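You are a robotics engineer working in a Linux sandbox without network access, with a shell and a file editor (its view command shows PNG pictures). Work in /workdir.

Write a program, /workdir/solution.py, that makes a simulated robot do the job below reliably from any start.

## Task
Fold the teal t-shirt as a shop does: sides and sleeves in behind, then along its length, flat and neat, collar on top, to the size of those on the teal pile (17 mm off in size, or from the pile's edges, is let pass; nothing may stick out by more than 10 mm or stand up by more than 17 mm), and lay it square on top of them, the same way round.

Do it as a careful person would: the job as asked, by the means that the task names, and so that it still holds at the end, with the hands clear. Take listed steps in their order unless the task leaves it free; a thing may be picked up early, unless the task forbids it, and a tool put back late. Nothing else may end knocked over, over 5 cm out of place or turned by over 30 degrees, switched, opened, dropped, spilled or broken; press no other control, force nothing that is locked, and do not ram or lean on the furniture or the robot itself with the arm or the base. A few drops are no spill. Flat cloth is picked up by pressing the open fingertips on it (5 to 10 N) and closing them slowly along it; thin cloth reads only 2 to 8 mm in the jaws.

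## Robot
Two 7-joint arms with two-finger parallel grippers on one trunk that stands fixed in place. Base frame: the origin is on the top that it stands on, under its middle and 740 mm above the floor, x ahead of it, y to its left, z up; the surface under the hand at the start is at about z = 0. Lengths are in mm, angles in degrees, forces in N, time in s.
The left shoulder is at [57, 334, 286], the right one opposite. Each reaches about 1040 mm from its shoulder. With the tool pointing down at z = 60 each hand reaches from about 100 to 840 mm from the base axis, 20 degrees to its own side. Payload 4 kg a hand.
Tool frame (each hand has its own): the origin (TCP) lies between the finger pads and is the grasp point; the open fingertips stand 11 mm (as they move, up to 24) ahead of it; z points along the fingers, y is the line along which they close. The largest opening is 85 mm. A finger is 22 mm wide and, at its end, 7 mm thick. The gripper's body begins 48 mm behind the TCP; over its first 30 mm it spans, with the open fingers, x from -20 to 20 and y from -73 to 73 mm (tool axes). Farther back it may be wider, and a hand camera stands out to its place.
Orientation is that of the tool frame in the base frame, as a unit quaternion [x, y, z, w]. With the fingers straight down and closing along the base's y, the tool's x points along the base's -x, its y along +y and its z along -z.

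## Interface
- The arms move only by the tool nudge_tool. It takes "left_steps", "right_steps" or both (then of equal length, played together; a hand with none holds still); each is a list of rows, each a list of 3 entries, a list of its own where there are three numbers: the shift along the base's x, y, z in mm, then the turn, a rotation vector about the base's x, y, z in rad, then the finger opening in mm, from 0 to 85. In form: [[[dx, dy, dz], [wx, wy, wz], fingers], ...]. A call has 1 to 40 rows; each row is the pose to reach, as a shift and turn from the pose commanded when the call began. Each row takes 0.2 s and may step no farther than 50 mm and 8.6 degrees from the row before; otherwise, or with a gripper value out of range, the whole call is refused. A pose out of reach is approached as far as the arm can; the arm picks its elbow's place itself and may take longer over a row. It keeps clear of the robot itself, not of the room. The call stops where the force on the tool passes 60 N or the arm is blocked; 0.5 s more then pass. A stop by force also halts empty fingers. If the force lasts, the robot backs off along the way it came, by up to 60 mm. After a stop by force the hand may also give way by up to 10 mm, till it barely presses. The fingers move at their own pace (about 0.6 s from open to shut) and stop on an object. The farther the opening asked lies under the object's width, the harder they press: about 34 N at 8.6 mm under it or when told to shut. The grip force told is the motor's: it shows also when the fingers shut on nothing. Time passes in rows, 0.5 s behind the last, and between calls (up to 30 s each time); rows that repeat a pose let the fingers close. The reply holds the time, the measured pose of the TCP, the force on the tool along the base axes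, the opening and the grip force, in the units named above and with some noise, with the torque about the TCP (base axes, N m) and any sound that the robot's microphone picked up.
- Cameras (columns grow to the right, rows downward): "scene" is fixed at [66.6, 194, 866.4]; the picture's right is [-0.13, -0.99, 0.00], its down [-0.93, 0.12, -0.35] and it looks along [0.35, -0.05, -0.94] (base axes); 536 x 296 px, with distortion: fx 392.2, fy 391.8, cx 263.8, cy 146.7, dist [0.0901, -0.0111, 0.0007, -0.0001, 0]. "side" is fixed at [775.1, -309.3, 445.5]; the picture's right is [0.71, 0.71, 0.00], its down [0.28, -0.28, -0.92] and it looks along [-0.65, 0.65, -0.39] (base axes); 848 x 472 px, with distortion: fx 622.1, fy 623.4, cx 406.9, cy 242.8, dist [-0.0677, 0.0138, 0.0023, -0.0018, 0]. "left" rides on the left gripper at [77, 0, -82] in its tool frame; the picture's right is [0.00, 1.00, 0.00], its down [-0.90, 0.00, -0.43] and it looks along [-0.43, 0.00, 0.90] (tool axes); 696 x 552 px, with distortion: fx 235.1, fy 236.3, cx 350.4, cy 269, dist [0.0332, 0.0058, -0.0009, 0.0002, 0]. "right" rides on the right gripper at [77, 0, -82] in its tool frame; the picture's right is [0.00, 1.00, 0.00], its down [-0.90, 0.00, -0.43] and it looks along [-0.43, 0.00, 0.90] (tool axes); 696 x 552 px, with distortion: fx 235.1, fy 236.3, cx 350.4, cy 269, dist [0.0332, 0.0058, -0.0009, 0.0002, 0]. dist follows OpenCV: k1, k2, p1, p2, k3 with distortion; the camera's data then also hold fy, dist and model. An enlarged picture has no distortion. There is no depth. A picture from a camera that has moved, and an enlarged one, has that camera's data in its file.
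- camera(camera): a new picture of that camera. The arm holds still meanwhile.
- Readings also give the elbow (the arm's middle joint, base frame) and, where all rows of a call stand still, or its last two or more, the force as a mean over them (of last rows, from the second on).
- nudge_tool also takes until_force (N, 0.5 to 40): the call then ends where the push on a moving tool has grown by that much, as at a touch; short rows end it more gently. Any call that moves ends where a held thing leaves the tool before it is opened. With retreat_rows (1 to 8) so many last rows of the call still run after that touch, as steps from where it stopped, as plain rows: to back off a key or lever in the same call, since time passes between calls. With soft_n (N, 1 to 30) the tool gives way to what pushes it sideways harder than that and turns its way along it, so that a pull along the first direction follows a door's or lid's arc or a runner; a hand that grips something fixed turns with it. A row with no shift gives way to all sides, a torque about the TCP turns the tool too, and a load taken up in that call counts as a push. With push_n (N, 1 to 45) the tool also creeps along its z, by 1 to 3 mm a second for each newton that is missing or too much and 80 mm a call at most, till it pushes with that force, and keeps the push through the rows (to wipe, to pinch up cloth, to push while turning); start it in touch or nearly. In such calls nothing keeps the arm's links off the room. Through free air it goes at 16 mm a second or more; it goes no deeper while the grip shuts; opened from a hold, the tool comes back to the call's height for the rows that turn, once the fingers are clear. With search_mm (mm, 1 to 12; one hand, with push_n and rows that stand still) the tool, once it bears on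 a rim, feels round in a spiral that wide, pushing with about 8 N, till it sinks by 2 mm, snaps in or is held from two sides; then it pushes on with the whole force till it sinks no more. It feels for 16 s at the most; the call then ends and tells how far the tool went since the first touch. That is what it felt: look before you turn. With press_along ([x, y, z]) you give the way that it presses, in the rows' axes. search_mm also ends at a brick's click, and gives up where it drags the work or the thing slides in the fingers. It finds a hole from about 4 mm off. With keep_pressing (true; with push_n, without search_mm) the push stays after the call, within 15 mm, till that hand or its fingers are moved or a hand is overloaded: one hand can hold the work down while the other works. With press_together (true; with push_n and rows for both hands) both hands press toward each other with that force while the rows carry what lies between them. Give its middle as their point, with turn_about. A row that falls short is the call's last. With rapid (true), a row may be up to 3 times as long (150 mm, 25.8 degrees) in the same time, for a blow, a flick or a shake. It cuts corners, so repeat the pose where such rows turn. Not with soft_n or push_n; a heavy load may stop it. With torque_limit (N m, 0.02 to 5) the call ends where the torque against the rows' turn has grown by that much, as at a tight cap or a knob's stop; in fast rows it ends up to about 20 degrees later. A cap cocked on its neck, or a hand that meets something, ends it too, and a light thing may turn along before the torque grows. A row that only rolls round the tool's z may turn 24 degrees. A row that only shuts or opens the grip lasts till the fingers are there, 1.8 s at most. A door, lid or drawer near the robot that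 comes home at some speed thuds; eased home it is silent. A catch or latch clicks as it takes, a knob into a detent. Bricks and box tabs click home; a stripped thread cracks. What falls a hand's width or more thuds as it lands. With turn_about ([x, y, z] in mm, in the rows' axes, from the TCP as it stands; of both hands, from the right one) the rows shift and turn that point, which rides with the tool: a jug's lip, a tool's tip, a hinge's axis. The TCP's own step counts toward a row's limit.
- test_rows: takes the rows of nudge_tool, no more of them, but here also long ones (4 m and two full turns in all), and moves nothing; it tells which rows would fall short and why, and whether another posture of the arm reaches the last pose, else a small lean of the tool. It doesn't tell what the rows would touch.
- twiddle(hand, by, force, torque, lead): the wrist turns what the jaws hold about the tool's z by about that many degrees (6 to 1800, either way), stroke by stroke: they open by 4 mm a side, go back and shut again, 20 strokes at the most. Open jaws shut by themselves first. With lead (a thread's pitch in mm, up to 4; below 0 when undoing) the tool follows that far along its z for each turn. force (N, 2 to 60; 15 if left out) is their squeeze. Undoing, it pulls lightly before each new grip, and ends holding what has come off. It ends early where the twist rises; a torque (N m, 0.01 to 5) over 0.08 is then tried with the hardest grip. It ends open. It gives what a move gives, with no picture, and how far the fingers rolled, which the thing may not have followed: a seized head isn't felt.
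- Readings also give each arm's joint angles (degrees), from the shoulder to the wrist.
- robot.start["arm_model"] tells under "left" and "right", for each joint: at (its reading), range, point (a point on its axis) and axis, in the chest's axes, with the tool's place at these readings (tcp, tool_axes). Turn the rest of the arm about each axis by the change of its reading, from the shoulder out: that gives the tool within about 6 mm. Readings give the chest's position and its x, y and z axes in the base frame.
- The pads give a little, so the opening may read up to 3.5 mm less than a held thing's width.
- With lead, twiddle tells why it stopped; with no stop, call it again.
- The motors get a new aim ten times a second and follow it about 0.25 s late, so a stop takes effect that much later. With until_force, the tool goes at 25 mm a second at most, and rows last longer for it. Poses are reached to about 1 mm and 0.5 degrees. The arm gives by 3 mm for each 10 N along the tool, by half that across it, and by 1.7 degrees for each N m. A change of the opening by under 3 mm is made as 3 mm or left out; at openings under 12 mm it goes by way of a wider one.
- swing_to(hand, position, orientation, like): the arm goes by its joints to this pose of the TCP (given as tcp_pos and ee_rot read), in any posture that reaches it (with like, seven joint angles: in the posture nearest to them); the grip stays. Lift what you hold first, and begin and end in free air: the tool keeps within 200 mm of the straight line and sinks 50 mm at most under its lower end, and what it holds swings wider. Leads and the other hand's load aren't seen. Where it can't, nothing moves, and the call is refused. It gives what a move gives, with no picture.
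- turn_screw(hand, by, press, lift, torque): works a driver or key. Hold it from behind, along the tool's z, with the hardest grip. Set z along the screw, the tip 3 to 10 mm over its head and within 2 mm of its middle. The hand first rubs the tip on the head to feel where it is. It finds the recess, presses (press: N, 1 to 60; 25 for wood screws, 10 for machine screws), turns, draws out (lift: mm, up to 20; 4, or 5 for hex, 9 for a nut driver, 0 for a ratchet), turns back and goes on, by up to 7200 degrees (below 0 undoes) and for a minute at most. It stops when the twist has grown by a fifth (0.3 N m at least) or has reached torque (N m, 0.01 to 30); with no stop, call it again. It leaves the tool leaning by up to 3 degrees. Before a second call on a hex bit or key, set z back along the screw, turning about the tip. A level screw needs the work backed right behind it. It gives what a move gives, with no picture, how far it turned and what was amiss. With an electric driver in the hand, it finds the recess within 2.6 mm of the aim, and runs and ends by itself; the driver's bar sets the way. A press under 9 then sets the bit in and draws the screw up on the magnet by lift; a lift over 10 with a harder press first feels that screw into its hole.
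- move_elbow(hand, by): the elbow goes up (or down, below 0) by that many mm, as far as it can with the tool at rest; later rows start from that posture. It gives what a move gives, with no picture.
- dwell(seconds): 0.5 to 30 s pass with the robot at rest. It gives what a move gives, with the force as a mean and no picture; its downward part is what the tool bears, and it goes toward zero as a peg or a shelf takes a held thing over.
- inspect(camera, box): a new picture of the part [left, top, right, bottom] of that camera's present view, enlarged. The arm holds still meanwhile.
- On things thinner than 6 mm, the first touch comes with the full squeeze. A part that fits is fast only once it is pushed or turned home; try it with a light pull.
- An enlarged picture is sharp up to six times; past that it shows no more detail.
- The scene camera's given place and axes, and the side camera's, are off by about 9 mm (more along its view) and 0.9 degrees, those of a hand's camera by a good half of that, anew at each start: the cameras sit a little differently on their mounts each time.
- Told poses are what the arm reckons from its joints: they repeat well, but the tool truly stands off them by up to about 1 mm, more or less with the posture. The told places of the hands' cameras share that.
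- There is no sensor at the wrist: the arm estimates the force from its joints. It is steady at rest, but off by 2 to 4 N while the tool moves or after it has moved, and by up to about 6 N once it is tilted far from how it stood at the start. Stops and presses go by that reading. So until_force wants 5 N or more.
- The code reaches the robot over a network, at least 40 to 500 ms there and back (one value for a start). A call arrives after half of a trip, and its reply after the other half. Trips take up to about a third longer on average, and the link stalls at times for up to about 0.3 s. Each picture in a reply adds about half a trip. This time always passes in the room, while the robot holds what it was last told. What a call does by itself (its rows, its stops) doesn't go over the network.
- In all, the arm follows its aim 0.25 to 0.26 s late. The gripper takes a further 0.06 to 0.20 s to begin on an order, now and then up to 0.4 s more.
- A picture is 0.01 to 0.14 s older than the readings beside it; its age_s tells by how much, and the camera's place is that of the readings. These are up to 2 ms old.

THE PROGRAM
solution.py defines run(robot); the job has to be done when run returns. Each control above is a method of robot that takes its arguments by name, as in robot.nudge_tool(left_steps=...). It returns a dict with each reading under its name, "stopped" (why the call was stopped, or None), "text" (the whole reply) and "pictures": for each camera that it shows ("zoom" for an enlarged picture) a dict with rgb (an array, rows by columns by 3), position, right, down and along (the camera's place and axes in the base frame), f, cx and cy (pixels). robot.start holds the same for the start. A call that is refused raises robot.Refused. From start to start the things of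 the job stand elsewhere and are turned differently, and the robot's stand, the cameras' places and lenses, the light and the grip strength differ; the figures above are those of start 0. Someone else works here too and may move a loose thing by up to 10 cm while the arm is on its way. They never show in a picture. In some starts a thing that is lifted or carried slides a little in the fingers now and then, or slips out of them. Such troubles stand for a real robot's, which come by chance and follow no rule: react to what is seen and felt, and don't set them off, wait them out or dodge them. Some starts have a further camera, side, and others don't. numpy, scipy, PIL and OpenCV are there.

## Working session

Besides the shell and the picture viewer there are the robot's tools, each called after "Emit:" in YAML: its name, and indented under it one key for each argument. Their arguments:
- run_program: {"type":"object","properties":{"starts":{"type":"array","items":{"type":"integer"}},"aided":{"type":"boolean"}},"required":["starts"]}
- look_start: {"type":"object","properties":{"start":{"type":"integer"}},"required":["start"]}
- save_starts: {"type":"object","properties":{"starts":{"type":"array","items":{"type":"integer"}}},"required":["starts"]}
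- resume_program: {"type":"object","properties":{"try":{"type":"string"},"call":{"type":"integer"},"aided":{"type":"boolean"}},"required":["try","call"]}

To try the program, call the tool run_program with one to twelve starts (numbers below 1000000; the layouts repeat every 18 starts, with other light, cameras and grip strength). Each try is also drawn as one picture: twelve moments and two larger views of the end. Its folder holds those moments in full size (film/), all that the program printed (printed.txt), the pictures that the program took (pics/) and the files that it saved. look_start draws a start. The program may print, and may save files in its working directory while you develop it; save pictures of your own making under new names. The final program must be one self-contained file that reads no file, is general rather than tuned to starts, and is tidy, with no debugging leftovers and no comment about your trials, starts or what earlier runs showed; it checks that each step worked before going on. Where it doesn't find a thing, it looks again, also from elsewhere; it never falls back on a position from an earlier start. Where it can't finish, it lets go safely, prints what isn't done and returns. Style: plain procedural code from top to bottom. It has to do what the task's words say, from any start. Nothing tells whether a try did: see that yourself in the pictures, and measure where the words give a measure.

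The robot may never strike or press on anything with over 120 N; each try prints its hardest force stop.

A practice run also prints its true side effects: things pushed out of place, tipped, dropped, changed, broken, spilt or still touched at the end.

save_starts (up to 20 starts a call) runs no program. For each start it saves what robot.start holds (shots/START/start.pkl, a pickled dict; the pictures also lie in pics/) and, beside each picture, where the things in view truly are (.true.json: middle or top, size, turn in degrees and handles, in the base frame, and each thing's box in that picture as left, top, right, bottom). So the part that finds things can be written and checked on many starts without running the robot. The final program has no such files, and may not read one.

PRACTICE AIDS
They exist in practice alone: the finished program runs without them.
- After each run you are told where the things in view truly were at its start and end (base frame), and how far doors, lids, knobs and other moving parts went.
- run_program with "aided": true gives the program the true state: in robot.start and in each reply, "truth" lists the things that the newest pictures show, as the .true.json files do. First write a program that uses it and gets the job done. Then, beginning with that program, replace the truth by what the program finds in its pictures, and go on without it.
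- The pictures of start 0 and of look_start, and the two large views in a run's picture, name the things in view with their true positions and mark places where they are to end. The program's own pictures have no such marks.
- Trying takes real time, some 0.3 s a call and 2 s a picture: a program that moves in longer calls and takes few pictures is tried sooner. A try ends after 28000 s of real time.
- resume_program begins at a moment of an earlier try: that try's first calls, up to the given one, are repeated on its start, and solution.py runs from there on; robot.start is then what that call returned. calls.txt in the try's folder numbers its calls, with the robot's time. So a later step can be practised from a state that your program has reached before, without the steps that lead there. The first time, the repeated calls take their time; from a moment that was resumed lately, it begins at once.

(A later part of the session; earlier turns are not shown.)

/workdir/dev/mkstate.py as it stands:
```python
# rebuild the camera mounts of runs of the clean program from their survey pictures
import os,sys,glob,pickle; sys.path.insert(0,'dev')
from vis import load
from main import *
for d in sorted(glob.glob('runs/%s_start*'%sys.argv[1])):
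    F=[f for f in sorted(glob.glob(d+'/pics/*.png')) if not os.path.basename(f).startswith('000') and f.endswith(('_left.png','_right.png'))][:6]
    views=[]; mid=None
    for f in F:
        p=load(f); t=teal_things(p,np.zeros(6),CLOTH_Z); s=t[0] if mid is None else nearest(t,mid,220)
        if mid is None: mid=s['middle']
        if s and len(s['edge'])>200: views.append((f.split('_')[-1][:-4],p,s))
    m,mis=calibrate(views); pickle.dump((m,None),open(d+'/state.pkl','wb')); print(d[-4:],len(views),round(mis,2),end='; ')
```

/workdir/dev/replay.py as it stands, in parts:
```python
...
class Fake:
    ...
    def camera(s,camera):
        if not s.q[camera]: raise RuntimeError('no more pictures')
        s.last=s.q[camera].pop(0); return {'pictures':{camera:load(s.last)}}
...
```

```bash
cd /workdir; python3 dev/mkstate.py 059; echo; python3 dev/extent.py 059; python3 dev/final_view.py /tmp/f.png 059; python3 dev/stripw.py 059
```

```text
0000 6 0.0; 0002 6 0.0; 0003 6 0.0; 0004 6 0.0; 0006 6 0.0; 0008 6 0.0; 0010 6 0.01; 0011 6 0.0; 0013 6 0.0; 0014 6 0.0; 0015 6 0.0; 0016 6 0.0; 
540000   117  -120  -104    94   -98   237   192   175   182   192     1    -2
540002   118  -121  -105    99   -98   239   197   173   184   196     0     1
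540003   121  -111   -96    99  -100   232   200   176   190   199     0     0
540004   115  -119  -109    85  -102   234   186   168   180   186    -5    -9
540006   112  -123  -107   100   -94   234   194   173   185   193     3     3
540008   116  -123  -107    89   -99   240   189   171   182   188    -2    -5
540010   112  -125  -107    89  -100   237   189   170   178   189    -4    -6
540011   117  -119  -103    92   -96   236   187   171   175   186    -3    -2
540013   120  -122  -101    90  -105   241   195   177   185   193    -0    -7
540014   117  -120  -106    86  -104   237   190   170   179   190    -3    -9
540015   115  -122  -109    89  -100   237   189   165   177   188     2    -5
540016   116  -120  -105    97   -89   236   186   173   178   184    -1     4
        fold  tips  neck  left right     L     W    wF    wM    wS    cF    cS
   059   116  -120  -105    92   -99   237   191   172   181   190    -1    -3
    sd   2.6   3.3   3.5   5.2   4.2   2.4   4.1   3.1   4.1   4.2   2.4   4.2
540000    89    89    86    90    88   176   171   173   173   178   192   192    -2
540002    89    86    86    86    93   174   171   170   171   179   197   196     1
540003    88    89    86    90    89   169   170   170   172   179   200   199     0
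540004    88    86    87    86    93   173   169   169   172   179   186   186    -9
540006    89    89    85    88    91   175   172   173   174   178   194   193     3
540008    92    89    84    90    89   175   172   170   171   178   189   188    -5
540010    92    87    86    87    92   170   171   170   171   179   189   189    -6
540011    91    85    87    89    86   175   173   171   170   175   187   186    -2
540013    90    92    82    92    90   176   176   176   175   182   195   193    -7
540014    87    86    85    87    87   165   166   169   169   174   190   190    -9
540015    87    86    82    86    90   165   166   169   169   176   189   188    -5
540016    88    89    81    89    86   170   172   173   169   175   186   184     4
        r1    r2    l2    r3    l3    wH  w110    wF  w290    wS     W    fS    cS
mean    89    88    85    88    89   172   171   171   171   178   191   190    -3
  sd   1.7   1.8   2.0   1.9   2.4   3.8   2.7   2.1   1.8   2.3   4.3   4.2   4.3
corW -0.10  0.35  0.11  0.32  0.23  0.12  0.20  0.25  0.58  0.54  1.00  0.99  0.30
```

View /tmp/f.png

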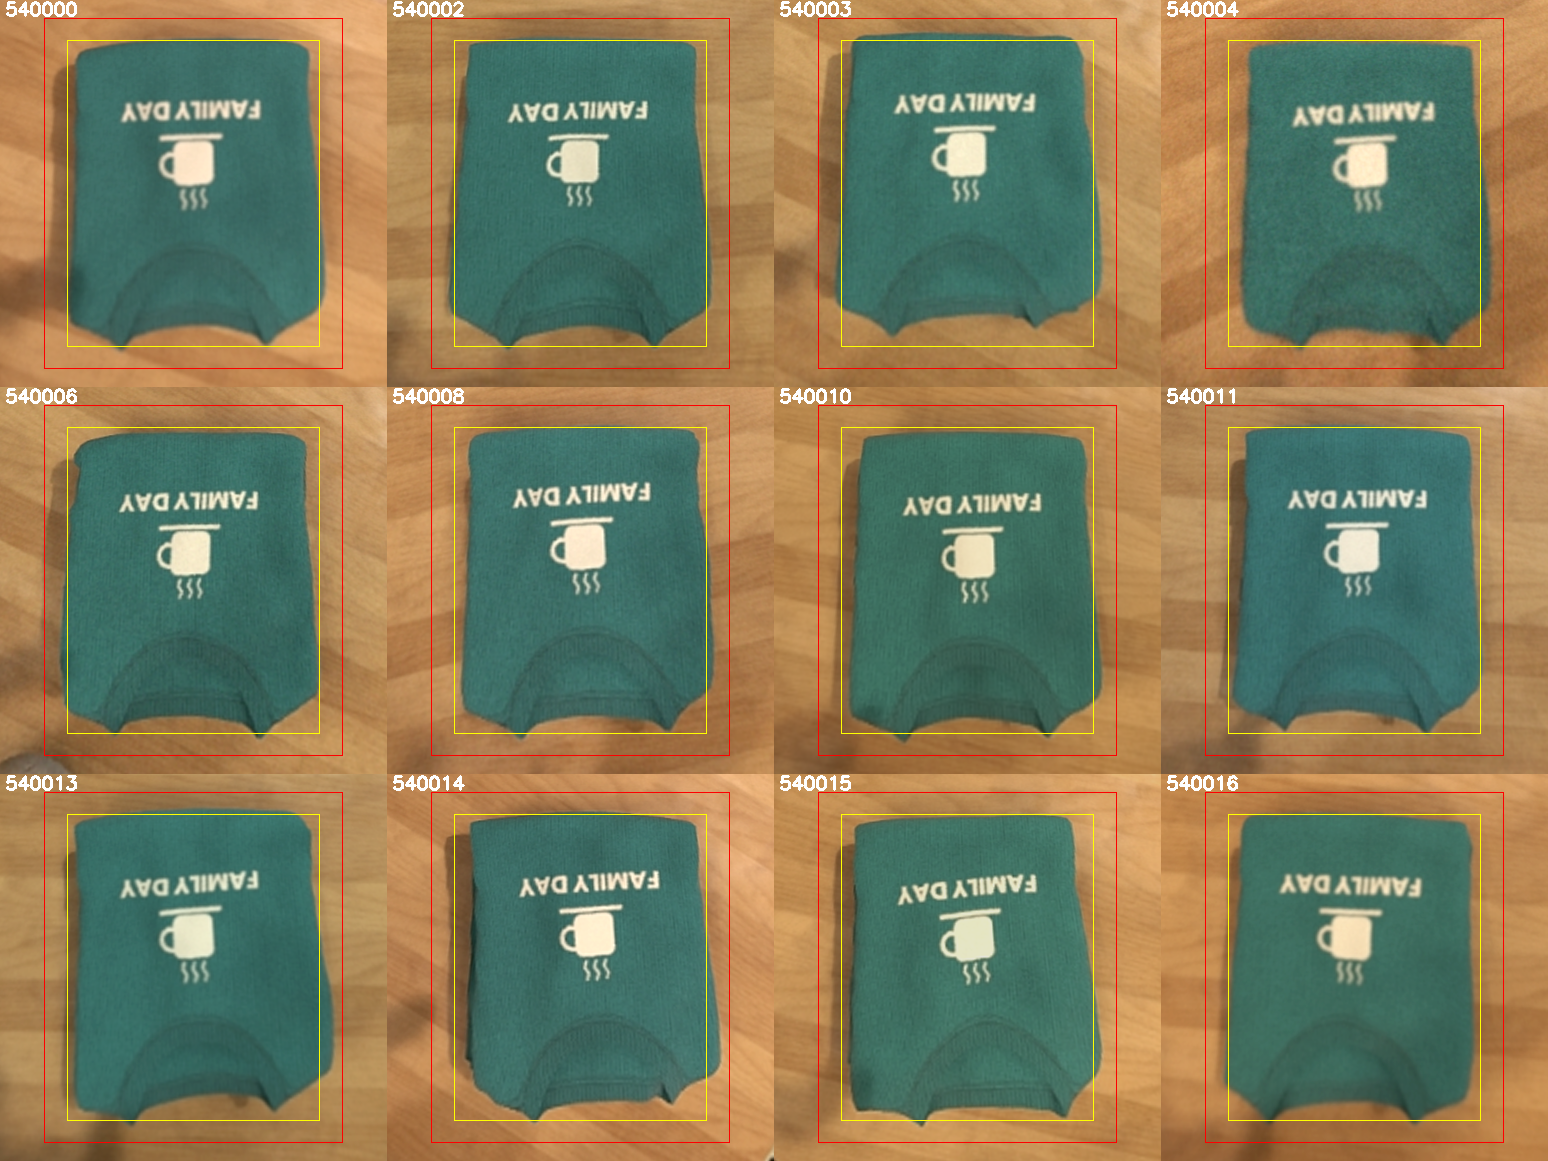

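```bash
cd /workdir && cat > solution.py <<'E'
def run(robot):
    for cam in ('right', 'scene'):
        for t in robot.camera(camera=cam).get('truth', []):
            print(cam, {k: v for k, v in t.items() if k in ('name', 'centre', 'size', 'top_z', 'top', 'yaw', 'corners')})
E
```

```text
(no output)
```

Emit:
resume_program:
  try: "059_start540003"
  call: 105
  aided: true

```text
start 540003: the program ran to its end; ended at 328 s after 2 calls; force stops 0; side effects: none; picture: runs/060_start540003/film.png
truly, at the start (base frame, mm): teal t-shirt middle [387.0, 34.0, 2.0], its own corners (two of the hem, then the upper outer ends) [[614.0, -139.0, 2.0], [623.0, 194.0, 2.0], [279.0, 289.0, 3.0], [266.0, -215.0, 3.0]], the middle of its top edge [184.0, 39.0, 2.0], 100% lying open; folded teal t-shirt middle [342.0, -345.0, 31.0], turned 117.0 degrees; folded teal t-shirt middle [330.0, -340.0, 10.0], turned 115.0 degrees
truly, at the end (base frame, mm): teal t-shirt middle [357.0, -340.0, 54.0], its own corners (two of the hem, then the upper outer ends) [[271.0, -395.0, 48.0], [262.0, -378.0, 53.0], [335.0, -405.0, 58.0], [311.0, -346.0, 53.0]], the middle of its top edge [260.0, -384.0, 54.0], 27% lying open; folded teal t-shirt middle [342.0, -345.0, 31.0], turned 117.0 degrees; folded teal t-shirt middle [330.0, -340.0, 10.0], turned 115.0 degrees
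right {'name': 'teal t-shirt', 'centre': [357.0, -340.0, 54.0], 'corners': [[318.0, -466.0, 51.0], [478.0, -365.0, 60.0], [410.0, -220.0, 51.0], [225.0, -293.0, 48.0]], 'top_z': 70.0}
right {'name': 'folded teal t-shirt', 'centre': [342.0, -345.0, 31.0], 'size': [189.0, 229.0, 21.0], 'yaw': 117.0}
right {'name': 'folded teal t-shirt', 'centre': [330.0, -340.0, 10.0], 'size': [189.0, 229.0, 21.0], 'yaw': 115.0}
scene {'name': 'teal t-shirt', 'centre': [357.0, -340.0, 54.0], 'corners': [[318.0, -466.0, 51.0], [478.0, -365.0, 60.0], [410.0, -220.0, 51.0], [225.0, -293.0, 48.0]], 'top_z': 70.0}
scene {'name': 'folded teal t-shirt', 'centre': [342.0, -345.0, 31.0], 'size': [189.0, 229.0, 21.0], 'yaw': 117.0}
scene {'name': 'folded teal t-shirt', 'centre': [330.0, -340.0, 10.0], 'size': [189.0, 229.0, 21.0], 'yaw': 115.0}
```

Emit:
resume_program:
  try: "059_start540014"
  call: 111
  aided: true

```text
start 540014: the program ran to its end; ended at 301 s after 2 calls; force stops 0; side effects: none; picture: runs/061_start540014/film.png
truly, at the start (base frame, mm): teal t-shirt middle [344.0, 73.0, 2.0], its own corners (two of the hem, then the upper outer ends) [[584.0, -81.0, 2.0], [566.0, 251.0, 2.0], [216.0, 318.0, 3.0], [243.0, -186.0, 3.0]], the middle of its top edge [141.0, 62.0, 2.0], 100% lying open; folded teal t-shirt middle [378.0, -401.0, 31.0], turned 122.0 degrees; folded teal t-shirt middle [366.0, -397.0, 10.0], turned 119.0 degrees
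truly, at the end (base frame, mm): teal t-shirt middle [390.0, -400.0, 53.0], its own corners (two of the hem, then the upper outer ends) [[320.0, -465.0, 43.0], [293.0, -444.0, 54.0], [393.0, -478.0, 54.0], [341.0, -416.0, 51.0]], the middle of its top edge [304.0, -467.0, 59.0], 26% lying open; folded teal t-shirt middle [378.0, -401.0, 31.0], turned 122.0 degrees; folded teal t-shirt middle [366.0, -397.0, 10.0], turned 119.0 degrees
right {'name': 'teal t-shirt', 'centre': [390.0, -400.0, 53.0], 'corners': [[363.0, -531.0, 47.0], [510.0, -418.0, 55.0], [426.0, -275.0, 60.0], [260.0, -381.0, 54.0]], 'top_z': 69.0}
right {'name': 'folded teal t-shirt', 'centre': [378.0, -401.0, 31.0], 'size': [189.0, 229.0, 21.0], 'yaw': 122.0}
right {'name': 'folded teal t-shirt', 'centre': [366.0, -397.0, 10.0], 'size': [189.0, 229.0, 21.0], 'yaw': 119.0}
scene {'name': 'teal t-shirt', 'centre': [390.0, -400.0, 53.0], 'corners': [[363.0, -531.0, 47.0], [510.0, -418.0, 55.0], [426.0, -275.0, 60.0], [260.0, -381.0, 54.0]], 'top_z': 69.0}
scene {'name': 'folded teal t-shirt', 'centre': [378.0, -401.0, 31.0], 'size': [189.0, 229.0, 21.0], 'yaw': 122.0}
scene {'name': 'folded teal t-shirt', 'centre': [366.0, -397.0, 10.0], 'size': [189.0, 229.0, 21.0], 'yaw': 119.0}
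```

```bash
cd /workdir && cp dev/main.py solution.py
```

```text
(no output)
```

```bash
cd /workdir && cmp solution.py dev/main059.py && echo same && python3 -m py_compile solution.py && echo compiles && wc -l solution.py && grep -nE "open\(|pickle|truth|imwrite|\.save\(|np\.load|start [0-9]" solution.py; grep -n "#" solution.py | head -60
```

```text
same
compiles
717 solution.py
16:FINGERTIPS = 24.                 # from the TCP to the shut fingertips
17:AREA = (40, 700, -680, 560)      # the part of the table that is searched: x from, to, y from, to
18:CLOTH_Z = 3.                     # height of a flat shirt's edge
19:FOLD_Z = 6.                      # height of a folded edge
20:FAR_X = 560.                     # beyond this the floor may show right behind the cloth
21:NEAREST_X = 145.                 # a collar nearer than this would bring the right arm close to the trunk
23:TOLERANCE = 17.                  # in size, and from the pile's edges
24:SIDE_OPENING = 44.               # wide enough to catch the shirt's front and back
25:LENGTH_OPENING = 62.             # wide enough to catch the folded sides too
26:TWO_PLIES = 2.8                  # the least that the jaws read on a pinch of front and back
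27:FOUR_PLIES = 4.7                 # and on a pinch that has a folded side in it too
28:SIDE_SPREADING = 15.             # the strip grows this much wider as it is patted and laid down
29:LENGTH_SPREADING = 4.            # and its top half this much longer
30:TAPER = 2.                       # a side is folded this much farther in at the hem, so that the hem stays hidden
31:SHOULDER_LAG = 12.               # the second side fold ends this much farther in at the shoulder than at the hem
32:PINCH_INSET = 30.                # of the pinches for the last fold, from the strip's edges
34:TUCK = 16.                       # extra outward lean that keeps the hanging sides folded in
37:# ---------------------------------------------------------------- seeing
96:        # An edge counts where the table shows beside it or, far out, the floor behind it.
240:# ---------------------------------------------------------------- moving
321:# ---------------------------------------------------------------- finding the shirt and the pile
417:# ---------------------------------------------------------------- folding
434:        # A part of the ridge stays when the fingers open, and the next pinch takes it up too.
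493:    # The second fold would pull the first open if the hem swung as far as the sleeve needs to,
494:    # or if the shoulder were drawn as far at the end as the hem needs to be.
509:    # The first fold also draws the shirt to where the right hand reaches its other shoulder well.
679:    # Beside a shirt that is too narrow the pile's edges look like its own, so that is judged from the strip.
```

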